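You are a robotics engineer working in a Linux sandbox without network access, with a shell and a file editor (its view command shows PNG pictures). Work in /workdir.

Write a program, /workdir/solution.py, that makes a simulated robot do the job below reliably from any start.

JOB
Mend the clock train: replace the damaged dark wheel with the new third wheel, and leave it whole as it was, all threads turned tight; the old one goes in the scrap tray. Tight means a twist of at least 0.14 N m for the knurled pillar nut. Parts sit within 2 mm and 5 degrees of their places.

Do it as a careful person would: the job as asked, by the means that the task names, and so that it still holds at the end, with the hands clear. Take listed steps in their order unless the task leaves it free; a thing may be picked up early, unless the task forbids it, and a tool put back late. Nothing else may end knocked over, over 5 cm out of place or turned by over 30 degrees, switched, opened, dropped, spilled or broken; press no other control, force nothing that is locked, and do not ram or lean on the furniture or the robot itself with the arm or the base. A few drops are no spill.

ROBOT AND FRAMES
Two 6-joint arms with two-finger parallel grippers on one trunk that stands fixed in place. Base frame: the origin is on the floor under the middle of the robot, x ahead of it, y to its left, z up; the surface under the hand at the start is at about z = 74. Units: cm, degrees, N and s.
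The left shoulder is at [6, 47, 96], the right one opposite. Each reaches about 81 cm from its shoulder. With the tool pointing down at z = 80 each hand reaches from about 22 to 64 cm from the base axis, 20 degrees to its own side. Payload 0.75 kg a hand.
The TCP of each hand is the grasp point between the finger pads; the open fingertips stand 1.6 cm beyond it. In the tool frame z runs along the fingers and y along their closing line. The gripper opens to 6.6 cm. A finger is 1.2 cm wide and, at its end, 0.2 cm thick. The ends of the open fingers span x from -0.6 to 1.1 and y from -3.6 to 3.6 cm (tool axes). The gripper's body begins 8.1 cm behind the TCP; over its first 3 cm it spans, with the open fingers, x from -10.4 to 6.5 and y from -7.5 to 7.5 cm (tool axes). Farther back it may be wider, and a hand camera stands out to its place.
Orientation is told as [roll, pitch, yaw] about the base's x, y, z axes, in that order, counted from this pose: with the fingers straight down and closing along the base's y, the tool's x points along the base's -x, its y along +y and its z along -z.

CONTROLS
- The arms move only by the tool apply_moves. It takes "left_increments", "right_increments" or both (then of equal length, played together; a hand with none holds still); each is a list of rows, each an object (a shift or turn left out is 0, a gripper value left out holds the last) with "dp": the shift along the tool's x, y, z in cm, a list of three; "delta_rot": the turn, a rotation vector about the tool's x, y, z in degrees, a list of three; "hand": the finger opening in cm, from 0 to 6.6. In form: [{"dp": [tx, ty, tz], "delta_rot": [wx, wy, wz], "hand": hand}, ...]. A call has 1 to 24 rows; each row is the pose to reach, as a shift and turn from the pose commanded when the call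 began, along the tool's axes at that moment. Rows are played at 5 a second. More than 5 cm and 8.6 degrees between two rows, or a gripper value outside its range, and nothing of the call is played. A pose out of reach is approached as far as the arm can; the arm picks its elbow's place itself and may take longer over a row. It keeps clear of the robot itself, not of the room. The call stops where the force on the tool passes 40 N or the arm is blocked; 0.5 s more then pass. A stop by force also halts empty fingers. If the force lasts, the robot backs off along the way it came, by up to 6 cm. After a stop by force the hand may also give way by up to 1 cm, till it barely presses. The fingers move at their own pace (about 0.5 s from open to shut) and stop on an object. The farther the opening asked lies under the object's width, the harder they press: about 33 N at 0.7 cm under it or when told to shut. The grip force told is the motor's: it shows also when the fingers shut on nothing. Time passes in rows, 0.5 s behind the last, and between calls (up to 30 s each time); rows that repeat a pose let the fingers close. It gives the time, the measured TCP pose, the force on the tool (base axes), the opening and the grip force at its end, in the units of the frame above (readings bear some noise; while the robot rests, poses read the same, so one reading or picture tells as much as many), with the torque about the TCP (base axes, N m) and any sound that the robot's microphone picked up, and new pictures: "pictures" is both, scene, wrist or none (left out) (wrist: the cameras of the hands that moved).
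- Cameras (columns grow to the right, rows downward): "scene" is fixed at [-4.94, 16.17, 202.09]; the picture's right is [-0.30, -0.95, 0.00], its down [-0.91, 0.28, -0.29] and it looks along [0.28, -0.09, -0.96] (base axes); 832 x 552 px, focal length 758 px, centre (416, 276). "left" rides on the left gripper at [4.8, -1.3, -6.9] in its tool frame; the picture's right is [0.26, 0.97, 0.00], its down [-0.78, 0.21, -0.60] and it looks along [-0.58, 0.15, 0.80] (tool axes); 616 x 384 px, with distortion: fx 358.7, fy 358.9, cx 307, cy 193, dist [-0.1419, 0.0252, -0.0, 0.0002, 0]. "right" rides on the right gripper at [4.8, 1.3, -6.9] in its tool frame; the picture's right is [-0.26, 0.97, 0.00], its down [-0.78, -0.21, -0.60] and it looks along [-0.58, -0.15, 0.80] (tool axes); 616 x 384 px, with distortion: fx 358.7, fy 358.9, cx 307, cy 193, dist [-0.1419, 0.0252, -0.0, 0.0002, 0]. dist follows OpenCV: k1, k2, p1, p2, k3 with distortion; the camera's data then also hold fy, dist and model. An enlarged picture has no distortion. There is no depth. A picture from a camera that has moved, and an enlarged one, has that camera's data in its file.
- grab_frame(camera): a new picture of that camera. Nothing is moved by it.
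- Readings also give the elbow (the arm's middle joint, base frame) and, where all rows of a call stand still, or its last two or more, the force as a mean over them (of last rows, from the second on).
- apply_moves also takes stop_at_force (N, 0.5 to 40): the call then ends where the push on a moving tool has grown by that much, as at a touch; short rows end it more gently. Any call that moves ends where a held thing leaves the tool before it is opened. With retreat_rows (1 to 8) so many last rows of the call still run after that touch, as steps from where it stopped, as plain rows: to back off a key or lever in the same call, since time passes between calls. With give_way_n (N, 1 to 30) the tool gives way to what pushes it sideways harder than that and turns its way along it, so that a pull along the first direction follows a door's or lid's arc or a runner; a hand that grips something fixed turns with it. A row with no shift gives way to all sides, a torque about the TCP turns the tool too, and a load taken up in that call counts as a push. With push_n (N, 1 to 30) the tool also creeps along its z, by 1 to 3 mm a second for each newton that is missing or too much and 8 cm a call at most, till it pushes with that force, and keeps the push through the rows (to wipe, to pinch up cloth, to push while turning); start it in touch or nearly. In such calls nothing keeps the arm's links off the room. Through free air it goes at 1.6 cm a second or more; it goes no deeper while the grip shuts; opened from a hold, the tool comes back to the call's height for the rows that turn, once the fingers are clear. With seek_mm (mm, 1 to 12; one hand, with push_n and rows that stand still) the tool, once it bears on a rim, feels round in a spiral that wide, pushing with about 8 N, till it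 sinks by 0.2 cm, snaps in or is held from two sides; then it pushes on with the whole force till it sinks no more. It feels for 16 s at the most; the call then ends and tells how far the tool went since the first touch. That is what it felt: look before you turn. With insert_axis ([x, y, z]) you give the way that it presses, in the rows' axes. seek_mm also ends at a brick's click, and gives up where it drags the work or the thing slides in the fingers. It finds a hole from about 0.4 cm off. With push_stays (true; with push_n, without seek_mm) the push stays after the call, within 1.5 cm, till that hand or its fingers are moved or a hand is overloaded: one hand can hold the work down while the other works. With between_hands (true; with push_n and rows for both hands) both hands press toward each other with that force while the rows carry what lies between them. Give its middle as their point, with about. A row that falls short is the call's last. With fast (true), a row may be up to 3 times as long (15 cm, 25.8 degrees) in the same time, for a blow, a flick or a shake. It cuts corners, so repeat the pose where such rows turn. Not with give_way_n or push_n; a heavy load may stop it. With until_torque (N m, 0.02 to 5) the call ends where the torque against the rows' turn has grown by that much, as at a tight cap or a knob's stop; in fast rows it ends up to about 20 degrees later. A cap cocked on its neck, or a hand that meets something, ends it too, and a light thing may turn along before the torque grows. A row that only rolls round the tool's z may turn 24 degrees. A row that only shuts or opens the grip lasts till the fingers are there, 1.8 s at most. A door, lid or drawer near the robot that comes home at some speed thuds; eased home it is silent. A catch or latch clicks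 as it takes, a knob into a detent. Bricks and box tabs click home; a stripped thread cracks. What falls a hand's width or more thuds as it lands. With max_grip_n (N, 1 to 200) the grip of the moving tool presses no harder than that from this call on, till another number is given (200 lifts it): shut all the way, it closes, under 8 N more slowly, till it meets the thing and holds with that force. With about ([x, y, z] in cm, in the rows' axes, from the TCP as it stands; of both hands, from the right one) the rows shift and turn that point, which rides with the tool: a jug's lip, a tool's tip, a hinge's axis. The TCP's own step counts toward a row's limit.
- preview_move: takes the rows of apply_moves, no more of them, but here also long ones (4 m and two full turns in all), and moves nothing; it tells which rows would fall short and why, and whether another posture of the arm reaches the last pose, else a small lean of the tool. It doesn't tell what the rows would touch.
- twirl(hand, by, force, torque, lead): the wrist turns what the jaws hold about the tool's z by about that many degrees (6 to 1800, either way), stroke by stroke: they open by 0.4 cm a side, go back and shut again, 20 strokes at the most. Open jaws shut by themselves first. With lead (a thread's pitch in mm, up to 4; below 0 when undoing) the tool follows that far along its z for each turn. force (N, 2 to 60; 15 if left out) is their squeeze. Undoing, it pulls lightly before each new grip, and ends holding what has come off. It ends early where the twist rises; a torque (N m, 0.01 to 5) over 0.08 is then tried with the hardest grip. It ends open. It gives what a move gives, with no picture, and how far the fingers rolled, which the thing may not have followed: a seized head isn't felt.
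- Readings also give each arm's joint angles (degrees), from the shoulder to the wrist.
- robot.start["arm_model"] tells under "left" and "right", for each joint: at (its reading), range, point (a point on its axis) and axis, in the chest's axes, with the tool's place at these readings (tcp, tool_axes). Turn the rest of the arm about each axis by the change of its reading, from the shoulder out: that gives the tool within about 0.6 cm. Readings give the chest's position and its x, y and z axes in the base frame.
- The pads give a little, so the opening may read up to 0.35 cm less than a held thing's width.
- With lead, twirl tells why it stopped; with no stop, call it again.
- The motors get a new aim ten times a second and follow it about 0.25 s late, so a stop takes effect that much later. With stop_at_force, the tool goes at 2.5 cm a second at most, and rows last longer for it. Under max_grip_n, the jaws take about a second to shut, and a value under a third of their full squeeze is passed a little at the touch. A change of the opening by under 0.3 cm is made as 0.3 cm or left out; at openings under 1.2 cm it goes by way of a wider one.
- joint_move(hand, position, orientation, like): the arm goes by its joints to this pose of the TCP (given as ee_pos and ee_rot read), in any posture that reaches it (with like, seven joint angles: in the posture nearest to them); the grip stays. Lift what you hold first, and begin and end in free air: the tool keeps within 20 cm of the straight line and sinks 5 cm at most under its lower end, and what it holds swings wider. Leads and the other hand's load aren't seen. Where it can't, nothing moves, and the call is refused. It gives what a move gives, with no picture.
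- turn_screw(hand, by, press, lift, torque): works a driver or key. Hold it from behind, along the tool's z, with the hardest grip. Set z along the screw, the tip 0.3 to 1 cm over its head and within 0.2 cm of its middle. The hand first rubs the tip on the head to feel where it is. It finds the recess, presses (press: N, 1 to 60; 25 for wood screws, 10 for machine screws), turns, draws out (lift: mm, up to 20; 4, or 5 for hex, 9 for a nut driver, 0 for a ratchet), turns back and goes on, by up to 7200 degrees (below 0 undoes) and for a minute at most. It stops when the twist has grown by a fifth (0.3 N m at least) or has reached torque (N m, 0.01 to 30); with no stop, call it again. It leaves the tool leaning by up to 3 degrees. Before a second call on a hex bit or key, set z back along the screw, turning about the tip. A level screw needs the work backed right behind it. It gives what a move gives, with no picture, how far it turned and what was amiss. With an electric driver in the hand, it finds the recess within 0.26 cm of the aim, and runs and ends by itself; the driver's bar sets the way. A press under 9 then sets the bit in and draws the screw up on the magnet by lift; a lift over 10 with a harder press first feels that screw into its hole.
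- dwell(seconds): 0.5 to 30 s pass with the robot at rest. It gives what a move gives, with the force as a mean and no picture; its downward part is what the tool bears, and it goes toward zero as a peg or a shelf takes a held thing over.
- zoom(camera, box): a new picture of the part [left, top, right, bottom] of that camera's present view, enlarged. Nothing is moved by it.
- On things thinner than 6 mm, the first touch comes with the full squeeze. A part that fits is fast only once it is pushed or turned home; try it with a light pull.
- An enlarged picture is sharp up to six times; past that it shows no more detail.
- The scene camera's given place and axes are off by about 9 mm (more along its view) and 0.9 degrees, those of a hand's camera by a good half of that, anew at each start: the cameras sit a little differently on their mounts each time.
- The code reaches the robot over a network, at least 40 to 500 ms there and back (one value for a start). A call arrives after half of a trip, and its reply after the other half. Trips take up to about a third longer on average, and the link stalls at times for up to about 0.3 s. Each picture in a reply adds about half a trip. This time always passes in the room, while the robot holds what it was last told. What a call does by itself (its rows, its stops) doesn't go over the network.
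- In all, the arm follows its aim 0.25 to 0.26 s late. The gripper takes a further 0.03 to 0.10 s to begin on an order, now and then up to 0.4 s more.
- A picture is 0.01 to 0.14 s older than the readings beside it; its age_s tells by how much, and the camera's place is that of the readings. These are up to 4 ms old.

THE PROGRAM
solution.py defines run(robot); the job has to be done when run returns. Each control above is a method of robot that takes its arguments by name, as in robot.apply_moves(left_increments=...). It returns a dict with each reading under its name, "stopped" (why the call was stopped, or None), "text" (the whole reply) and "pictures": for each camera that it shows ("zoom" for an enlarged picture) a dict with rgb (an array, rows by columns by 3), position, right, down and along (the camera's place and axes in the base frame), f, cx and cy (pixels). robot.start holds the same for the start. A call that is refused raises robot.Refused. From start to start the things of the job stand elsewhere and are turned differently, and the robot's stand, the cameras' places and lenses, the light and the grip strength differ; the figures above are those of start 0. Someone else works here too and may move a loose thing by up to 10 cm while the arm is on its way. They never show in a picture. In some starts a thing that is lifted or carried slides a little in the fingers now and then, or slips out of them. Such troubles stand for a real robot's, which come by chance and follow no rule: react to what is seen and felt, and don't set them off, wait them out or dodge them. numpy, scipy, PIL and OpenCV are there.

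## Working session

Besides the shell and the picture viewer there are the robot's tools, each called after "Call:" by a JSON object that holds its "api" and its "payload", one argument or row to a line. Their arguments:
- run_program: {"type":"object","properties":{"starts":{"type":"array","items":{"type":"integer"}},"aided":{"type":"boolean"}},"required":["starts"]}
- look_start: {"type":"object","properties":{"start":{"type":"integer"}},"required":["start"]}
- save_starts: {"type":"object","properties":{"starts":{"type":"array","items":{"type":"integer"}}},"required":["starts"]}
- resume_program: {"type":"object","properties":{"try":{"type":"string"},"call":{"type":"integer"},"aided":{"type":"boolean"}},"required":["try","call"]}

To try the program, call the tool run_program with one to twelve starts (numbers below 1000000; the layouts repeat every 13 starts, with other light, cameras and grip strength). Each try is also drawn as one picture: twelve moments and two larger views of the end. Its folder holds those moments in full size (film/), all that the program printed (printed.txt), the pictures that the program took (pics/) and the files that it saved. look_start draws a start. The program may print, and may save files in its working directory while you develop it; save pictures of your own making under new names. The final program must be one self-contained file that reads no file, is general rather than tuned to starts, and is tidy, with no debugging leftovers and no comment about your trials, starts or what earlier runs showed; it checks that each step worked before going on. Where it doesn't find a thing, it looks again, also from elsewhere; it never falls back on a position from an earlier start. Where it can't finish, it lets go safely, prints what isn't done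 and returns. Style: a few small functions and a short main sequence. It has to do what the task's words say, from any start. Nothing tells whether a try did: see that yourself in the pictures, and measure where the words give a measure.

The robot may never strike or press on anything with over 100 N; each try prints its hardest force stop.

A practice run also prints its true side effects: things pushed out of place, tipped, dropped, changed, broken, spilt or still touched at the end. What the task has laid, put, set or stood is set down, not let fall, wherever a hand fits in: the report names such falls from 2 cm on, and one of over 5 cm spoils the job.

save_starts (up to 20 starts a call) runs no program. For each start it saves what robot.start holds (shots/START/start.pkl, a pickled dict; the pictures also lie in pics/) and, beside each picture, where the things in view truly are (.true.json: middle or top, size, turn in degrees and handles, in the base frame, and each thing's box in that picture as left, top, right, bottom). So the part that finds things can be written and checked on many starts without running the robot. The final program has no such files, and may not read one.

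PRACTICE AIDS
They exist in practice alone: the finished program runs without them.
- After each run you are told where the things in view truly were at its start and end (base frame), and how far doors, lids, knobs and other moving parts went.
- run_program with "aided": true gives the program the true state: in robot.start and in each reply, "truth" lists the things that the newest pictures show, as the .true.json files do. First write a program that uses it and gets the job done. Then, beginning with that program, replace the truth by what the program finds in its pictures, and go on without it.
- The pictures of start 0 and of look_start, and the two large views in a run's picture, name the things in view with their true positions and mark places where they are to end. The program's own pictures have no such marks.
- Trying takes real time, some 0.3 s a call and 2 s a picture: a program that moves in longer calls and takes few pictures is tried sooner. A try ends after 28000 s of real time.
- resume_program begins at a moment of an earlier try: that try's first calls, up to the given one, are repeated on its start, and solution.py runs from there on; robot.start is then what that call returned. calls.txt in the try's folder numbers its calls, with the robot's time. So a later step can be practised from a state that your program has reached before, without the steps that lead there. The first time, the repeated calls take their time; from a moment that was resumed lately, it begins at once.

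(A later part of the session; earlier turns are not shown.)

View /tmp/a.png

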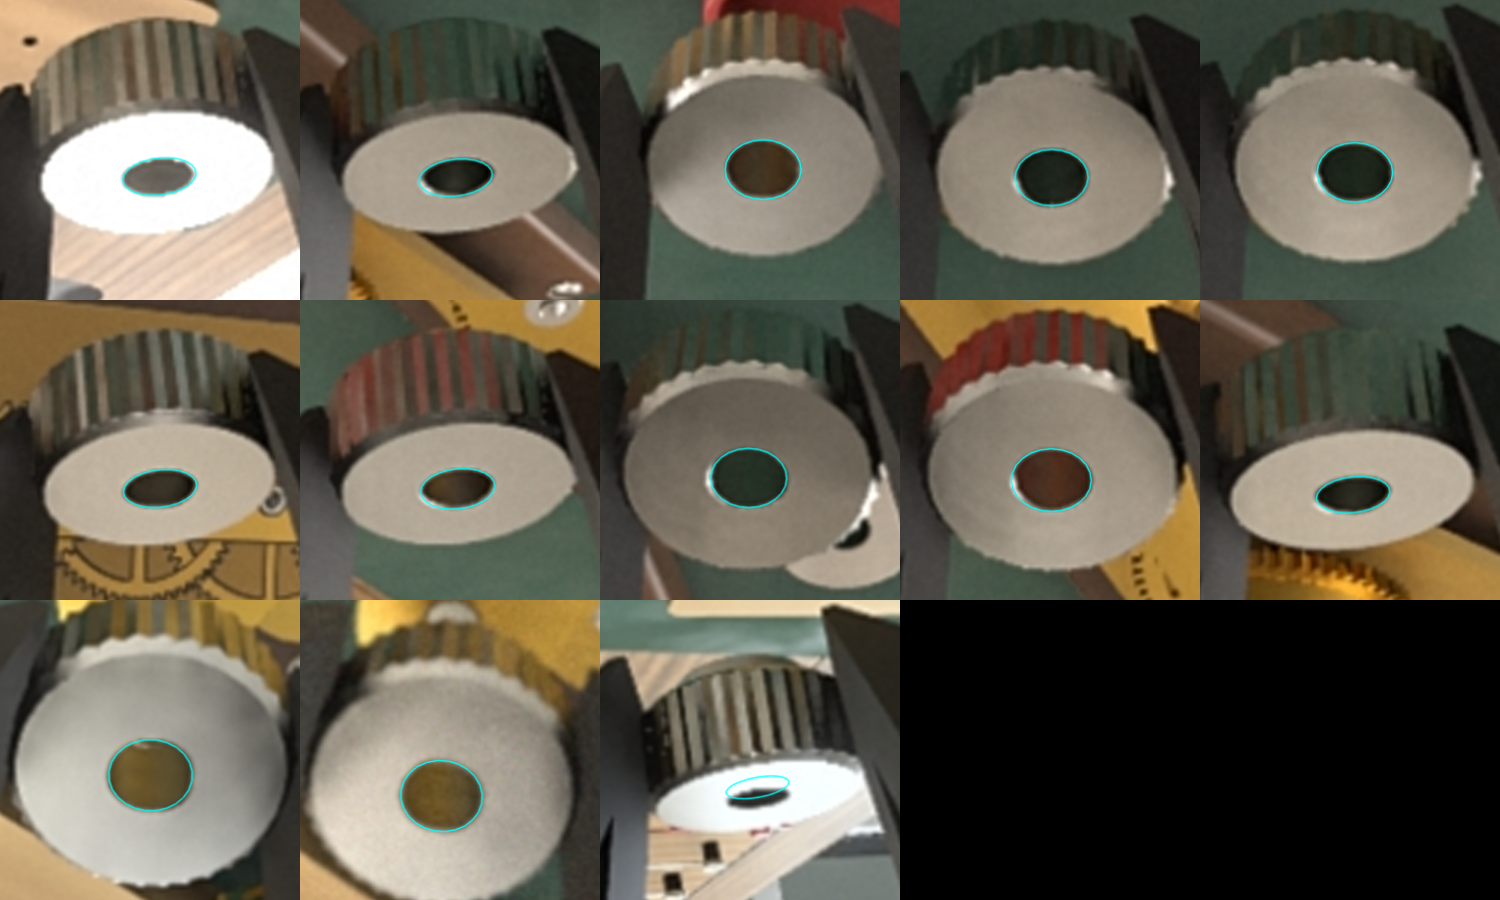

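```bash
cd /workdir; wc -l src/*.py dev/t_common.py; cat src/10_geom.py src/20_vision.py
```

```text
  108 src/10_geom.py
  280 src/20_vision.py
  110 src/30_shapes.py
  331 src/40_hand.py
  191 src/50_bench.py
  183 src/60_workshop.py
  111 src/70_plan.py
  270 src/80_steps.py
   81 src/90_main.py
   95 dev/t_common.py
 1760 total
"""Mends the clock train: changes the damaged third wheel for the new one.

Units are cm, degrees and N. Poses are 4 x 4 matrices. The hands find their true place by fitting the
outlines of the movement, of their own fingers and of the part that they hold to their camera's picture.
"""
import contextlib
import copy
import functools

import cv2
import numpy as np
from scipy.optimize import least_squares
from scipy.spatial.transform import Rotation

UP = np.array([0., 0., 1.])
TOOL_DOWN = np.diag([-1., 1., -1.])


class Failed(Exception):
    """A step did not work."""


class Lost(Failed):
    """A part left the fingers."""


# ---------------------------------------------------------------- geometry

def frame(rotation=np.eye(3), position=(0, 0, 0)):
    pose = np.eye(4)
    pose[:3, :3], pose[:3, 3] = rotation, position
    return pose


def turn(vector):
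    return Rotation.from_rotvec(vector, degrees=True).as_matrix()


def turn_of(rotation):
    return Rotation.from_matrix(rotation).as_rotvec(degrees=True)


def inverse(pose):
    return frame(pose[:3, :3].T, -pose[:3, :3].T @ pose[:3, 3])


def carry(pose, points):
    """Where points of a frame are when it has a pose, or each of several."""
    moved = np.asarray(points, float) @ np.swapaxes(pose[..., :3, :3], -1, -2)
    return moved + (pose[:, None, :3, 3] if pose.ndim == 3 else pose[:3, 3])


def unit(vector):
    return np.asarray(vector, float) / np.linalg.norm(vector)


def heading(degrees):
    return np.array([np.cos(np.radians(degrees)), np.sin(np.radians(degrees)), 0.])


def bearing(vector):
    return np.degrees(np.arctan2(vector[1], vector[0]))


def wrap(degrees):
    return (degrees + 180) % 360 - 180


def angle(a, b):
    return np.degrees(np.arccos(np.clip(unit(a) @ unit(b), -1, 1)))


def shifted(pose, shift):
    return frame(pose[:3, :3], pose[:3, 3] + shift)


def nudged(pose, change):
    """The pose shifted by change[:3] and turned about its own origin by change[3:6]."""
    return frame(turn(change[3:6]) @ pose[:3, :3], pose[:3, 3] + change[:3])


def swung(pose, point, vector):
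    """The pose turned about a point."""
    return frame(turn(vector), point - turn(vector) @ point) @ pose


def difference(goal, pose):
    """The change that nudges the pose to the goal."""
    return np.r_[goal[:3, 3] - pose[:3, 3], turn_of(goal[:3, :3] @ pose[:3, :3].T)]


def spun(degrees, position=(0, 0, 0)):
    return frame(turn(UP * degrees), position)


def tool_pose(position, yaw, lean, point=(0, 0, 0)):
    """A point of the tool is at the position, the closing line is level, and the fingers lean toward the yaw."""
    rotation = turn(UP * yaw) @ turn([0, -lean, 0]) @ TOOL_DOWN
    return frame(rotation, position - rotation @ point)


def yaw_of(pose):
    return bearing(pose[:3, 1]) - 90


def ramp(value, low, high):
    return np.clip((value - low) / (high - low), 0, 1)


# ---------------------------------------------------------------- pictures and outline fitting

class View:
    """A picture without distortion, its camera's pose, and a mask of the pixels that count."""

    def __init__(self, picture):
        self.rgb = picture['rgb'].astype(np.float32)
        self.valid = np.ones(self.rgb.shape[:2], np.uint8)
        self.f = float(picture['f'])
        self.centre = np.array([picture['cx'], picture['cy']]) - .5
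        axes = np.c_[picture['right'], picture['down'], picture['along']]
        self.pose = frame(Rotation.from_matrix(axes).as_matrix(), picture['position'])
        self.contrasts = {}
        if 'dist' in picture:
            self.straighten(picture)

    def straighten(self, picture):
        lens = np.array([[self.f, 0, self.centre[0]], [0, picture['fy'], self.centre[1]], [0, 0, 1]])
        margin = np.array([40, 24])
        self.centre = self.centre + margin
        plain = np.array([[self.f, 0, self.centre[0]], [0, self.f, self.centre[1]], [0, 0, 1]])
        size = tuple(int(n) for n in self.rgb.shape[1::-1] + 2 * margin)
        maps = cv2.initUndistortRectifyMap(lens, np.array(picture['dist'], float), None, plain, size, cv2.CV_32FC1)
        self.rgb = cv2.remap(self.rgb, *maps, cv2.INTER_CUBIC, borderMode=cv2.BORDER_REPLICATE).clip(0, 255)
        self.valid = cv2.remap(self.valid, *maps, cv2.INTER_NEAREST)

    def pixels(self, points):
        """Where points given in the camera's frame appear."""
        return points[..., :2] / np.maximum(points[..., 2:], .5) * self.f + self.centre

    def ray(self, pixel):
        return self.pose[:3, :3] @ np.r_[(np.asarray(pixel) - self.centre) / self.f, 1]

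    def project(self, points):
        """Where points of the room appear."""
        return self.pixels(carry(inverse(self.pose), points))

    def without(self, *shapes):
        """The same view, less what shapes in the room cover."""
        view = copy.copy(self)
        view.valid, view.contrasts = self.valid.copy(), {}
        for _, corners in (solid for shape in shapes for solid in shape.solids):
            if carry(inverse(self.pose), corners)[:, 2].max() > 1:
                paint(view.valid, self.project(corners), 2, 0)
        return view

    def share(self, points, material):
        """How much the visible ones of some points in the room look like a material, on average."""
        pixels = self.project(points)
        seen = sample(self.valid, pixels)
        return np.sum(likeness(sample(self.rgb, pixels), material) * seen) / max(seen.sum(), 1)

    def colour(self, points):
        """The usual colour at some points in the room, as a material."""
        return ' '.join(f'{value:.0f}' for value in np.median(sample(self.rgb, self.project(points)), 0))

    def contrast(self, material, step):
        """For eight directions, how far the material ends at each pixel of the picture thinned by step."""
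        if (material, step) not in self.contrasts:
            like = cv2.blur(likeness(self.rgb, material).astype(np.float32), (step, step))[::step, ::step]
            both = np.dstack([like, self.valid[::step, ::step]])
            sides = np.array([cv2.warpAffine(both, np.c_[np.eye(2), 1.3 * heading(45 * k)[:2]], like.shape[::-1])
                              for k in range(8)])
            inner, outer = sides, np.roll(sides, 4, 0)
            self.contrasts[material, step] = (inner[..., 0] - outer[..., 0]) * inner[..., 1] * outer[..., 1]
        return self.contrasts[material, step]


def sample(image, pixels):
    """The image's values at an array of pixel places; 0 outside it."""
    flat = pixels.reshape(-1, 2).astype(np.float32)
    grid = np.resize(flat, (len(flat) // 1000 + 1, 1000, 2))
    values = cv2.remap(image, grid, None, cv2.INTER_LINEAR)
    return values.reshape(-1, *image.shape[2:])[:len(flat)].reshape(pixels.shape[:-1] + image.shape[2:])


def likeness(rgb, material):
    """How much each colour looks like the material, from 0 to 1. A material may also be a colour's three numbers."""
    if material.startswith('no '):
        return 1 - likeness(rgb, material[3:])
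    if material[0].isdigit():
        return ramp(np.linalg.norm(np.log((rgb + 20) / (np.array(material.split(), float) + 20)), axis=-1), .5, .12)
    red, green, blue = np.moveaxis(np.log(rgb + 4), -1, 0)
    warm, yellow, light = red - green - .03, green - blue - .04, rgb.max(-1)
    tint = np.hypot(warm, yellow)
    if material == 'mat':
        return ramp(warm, -.06, -.16)
    if material == 'wood':
        return ramp(warm, -.1, .05)
    if material == 'red':
        return ramp(warm, .45, .65) * ramp(yellow, .45, .3)
    if material == 'brass':
        glare = ramp(light, 195, 225) * ramp(warm, .17, .1) * ramp(yellow, .13, .22)
        return np.maximum(ramp(yellow, .36, .55) * ramp(light, 35, 60), glare)
    if material == 'dark':
        return ramp(warm, -.02, .08) * ramp(warm, .65, .45) * ramp(light, 150, 110)
    if material == 'paper':
        return ramp(tint, .3, .16) * ramp(light, 120, 150)
    if material == 'steel':
        return ramp(tint, .3, .16) * ramp(warm, -.17, -.09) * ramp(light, 55, 95)
    return ramp(tint, .22, .12) * ramp(light, 125, 85)


class Shape:
    """Convex solids, each a material and its corners. A solid hides those before it in the list.

    One with the material None only hides.
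    """

    def __init__(self, solids):
        self.solids = solids
        self.points = np.vstack([corners for _, corners in solids])
        self.ends = np.cumsum([0] + [len(corners) for _, corners in solids])

    def __add__(self, other):
        return Shape(self.solids + other.solids)

    def moved(self, pose):
        return Shape([(material, carry(pose, corners)) for material, corners in self.solids])


def paint(mask, pixels, margin, value):
    hull = cv2.convexHull(pixels.clip(-5000, 5000).round().astype(np.int32))
    cv2.fillConvexPoly(mask, hull, value)
    if margin:
        cv2.polylines(mask, [hull], True, value, 2 * margin)


class Outline:
    """Probes along the visible outline of a shape whose corners appear at the given pixels."""

    def __init__(self, valid, shape, pixels, spacing=4):
        free = valid.copy()
        rows, self.materials = [np.zeros((0, 4))], [material for material, _ in shape.solids]
        for index in reversed(range(len(shape.solids))):
            own = pixels[shape.ends[index]:shape.ends[index + 1]]
            if self.materials[index]:
                rows.append(self.probes(own, shape.ends[index], index, free, spacing))
            paint(free, own, int(spacing > 3) * 2, 0)
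        rows = np.vstack(rows)
        self.first, self.second, self.solid = rows[:, :3].astype(int).T
        self.share = rows[:, 3:]
        along = pixels[self.second] - pixels[self.first]
        self.along = along / np.linalg.norm(along, axis=1, keepdims=True)
        self.normal = self.along[:, ::-1] * [1, -1]

    @staticmethod
    def probes(own, offset, index, free, spacing):
        first = cv2.convexHull(own.astype(np.float32), returnPoints=False)[:, 0]
        second = np.roll(first, -1)
        run = np.r_[0, np.cumsum(np.linalg.norm(own[second] - own[first], axis=1))]
        steps = np.linspace(0, run[-1], int(np.clip(run[-1] / spacing, 16, 1500)), endpoint=False)
        side = np.searchsorted(run, steps, 'right').clip(1, len(first)) - 1
        share = (steps - run[side]) / np.maximum(np.diff(run)[side], 1e-9)
        at = own[first[side]] + share[:, None] * (own[second[side]] - own[first[side]])
        rows = np.c_[first[side] + offset, second[side] + offset, np.full(len(side), index), share]
        return rows[sample(free, at) > 0]

    def at(self, pixels):
        return pixels[self.first] * (1 - self.share) + pixels[self.second] * self.share

    def likeness(self, colours):
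        """For colours in rows, one row a probe: their likeness to that probe's material."""
        result = np.zeros(colours.shape[:-1])
        for index in np.unique(self.solid):
            result[self.solid == index] = likeness(colours[self.solid == index], self.materials[index])
        return result


def find_edges(view, outline, pixels, reach):
    """For each probe, the best edge within reach along its normal, and how sure it is.

    Colours are averaged along the edge in favour of the material, so that a row of teeth reads as its tips.
    """
    at = outline.at(pixels)
    steps = np.arange(-reach - 3, reach + 4)
    line = at[:, None] + steps[:, None] * outline.normal[:, None]
    strip = sample(view.rgb, line[:, :, None] + np.arange(-4.5, 5, 1.5)[:, None] * outline.along[:, None, None])
    weights = (outline.likeness(strip) ** 2 + .03) * [.2, .3, .6, 1, .6, .3, .2]
    colours = np.sum(strip * weights[..., None], 2) / weights.sum(2)[..., None]
    like = outline.likeness(colours)
    slope = np.linalg.norm(colours[:, 2:] - colours[:, :-2], axis=2) / (colours[:, 1:-1].max(2) + 60)
    inner, outer = np.maximum(like[:, :-6], like[:, 1:-5]), np.minimum(like[:, 6:], like[:, 5:-1])
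    peak = (slope[:, 2:-2] >= slope[:, 1:-3]) & (slope[:, 2:-2] >= slope[:, 3:-1])
    score = np.minimum(slope[:, 2:-2], .4) * peak * (inner - outer).clip(0) * sample(view.valid, line[:, 6:])
    best = np.argmax(score * (1 - .5 * (steps[3:-3] / reach) ** 2), 1)
    row = np.arange(len(at))
    before, here, after = (slope[row, best + k] for k in (1, 2, 3))
    fine = ((before - after) / np.minimum(2 * (before + after - 2 * here), -1e-6)).clip(-.5, .5)
    return at + (best - reach + fine)[:, None] * outline.normal, ramp(score[row, best], .01, .08)


class Fit:
    """Fits parameters to outlines. Each term is (view, shape, its corners in the camera's frame by parameters).

    spread is how far each parameter may lie from 0. After the fit, support is the share of the outline
    that lies on edges, count their number and doubt the parameters' covariance.
    """

    def __init__(self, terms, spread, start=None, reaches=(10, 6, 3, 3)):
        self.terms, self.spread = terms, np.asarray(spread, float)
        self.x = np.zeros(len(spread)) if start is None else np.array(start, float)
        for reach in reaches:
            self.matches = [self.match(term, reach) for term in terms]
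            self.solve(max(.7, reach / 5))
        sure = np.concatenate([sure for _, _, sure in self.matches])
        self.count = float(np.sum(sure * (np.abs(self.misses(self.x)) < 1.5)))
        self.support = self.count / max(len(sure), 1)
        self.merit = self.count * self.support

    def match(self, term, reach):
        view, shape, corners = term
        pixels = view.pixels(corners(self.x))
        outline = Outline(cv2.erode(view.valid, np.ones((5, 5), np.uint8), borderValue=0), shape, pixels)
        return (outline, *find_edges(view, outline, pixels, reach))

    def misses(self, x):
        return np.concatenate([np.sum((outline.at(view.pixels(corners(x))) - edges) * outline.normal, 1)
                               for (view, _, corners), (outline, edges, _) in zip(self.terms, self.matches)])

    def solve(self, tolerance):
        sure = np.concatenate([sure for _, _, sure in self.matches])
        prior, misses = np.diag(self.spread ** -2), self.misses(self.x)
        slopes = np.array([(self.misses(self.x + step) - misses) / 1e-4 for step in np.eye(len(self.x)) * 1e-4]).T
        for _ in range(6):
            weighted = slopes.T * (.15 * sure / (1 + (misses / tolerance) ** 2) / tolerance ** 2)
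            self.doubt = np.linalg.inv(weighted @ slopes + prior)
            self.x = self.x - self.doubt @ (weighted @ misses + prior @ self.x)
            misses = self.misses(self.x)


def best_slide(view, shape, pixels, reach, step):
    """The slide across the picture that lays a shape's outline best on its materials' borders, and its score."""
    outline = Outline(np.ones_like(view.valid), shape, pixels, spacing=2 * step)
    span = int(reach / step)
    score = np.zeros((2 * span + 1, 2 * span + 1), np.float32)
    ways = np.round(bearing(outline.normal.T) / 45).astype(int) % 8
    for (x, y), way, solid in zip((outline.at(pixels) / step).round().astype(int) - span, ways, outline.solid):
        patch = view.contrast(outline.materials[solid], step)[way, max(y, 0):y + 2 * span + 1, max(x, 0):x + 2 * span + 1]
        score[max(-y, 0):, max(-x, 0):][:len(patch), :patch.shape[1]] += patch
    score = cv2.GaussianBlur(score, (3, 3), .7) / (len(ways) + 10)
    return (np.array(np.unravel_index(score.argmax(), score.shape)[::-1]) - span) * step, score.max()


def slide_along_table(view, shape_from, pose, reach):
    """Slides a thing by up to reach cm to where the view shows it best: its score, and its pose there.

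    shape_from gives the thing's shape as seen from a point in its own frame.
    """
    shape = shape_from(carry(inverse(pose), view.pose[:3, 3])).moved(pose)
    middle = shape.points.mean(0)
    scale = view.f / max(carry(inverse(view.pose), middle)[2], 5)
    slide, score = best_slide(view, shape, view.project(shape.points), reach * scale, int(.17 * scale + .5) or 1)
    ray = view.ray(view.project(middle) + slide)
    return score, shifted(pose, view.pose[:3, 3] + ray * (middle[2] - view.pose[2, 3]) / ray[2] - middle)


def refine(view, shape_from, pose, pivot, spread, reaches=(8, 5, 3, 3)):
    """Fits a thing's pose, which may change by spread along and about the axes of the pose pivot."""
    shape = shape_from(carry(inverse(pose), view.pose[:3, 3]))
    before, after = inverse(view.pose) @ pivot, inverse(pivot) @ pose
    points = carry(after, shape.points)
    fit = Fit([(view, shape, lambda x: carry(before @ nudged(np.eye(4), x), points))], spread, reaches=reaches)
    fit.pose = pivot @ nudged(np.eye(4), fit.x) @ after
    return fit


def candidates(view, shape_from, guesses, reach):
    """The guessed poses, each slid to its best place, the likeliest first."""
    slid = [slide_along_table(view, shape_from, pose, reach) for pose in guesses]
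    return [pose for _, pose in sorted(slid, key=lambda each: -each[0])]


def locate(view, shape_from, guesses, reach, spread):
    """The best fit of a thing that lies within reach of one of the guessed poses."""
    middle = shape_from(UP * 50).points.mean(0)
    fits = [refine(view, shape_from, pose, frame(position=carry(pose, middle)), spread, (12, 8, 5, 3, 3))
            for pose in candidates(view, shape_from, guesses, reach)[:4]]
    return max(fits, key=lambda fit: fit.merit)
```

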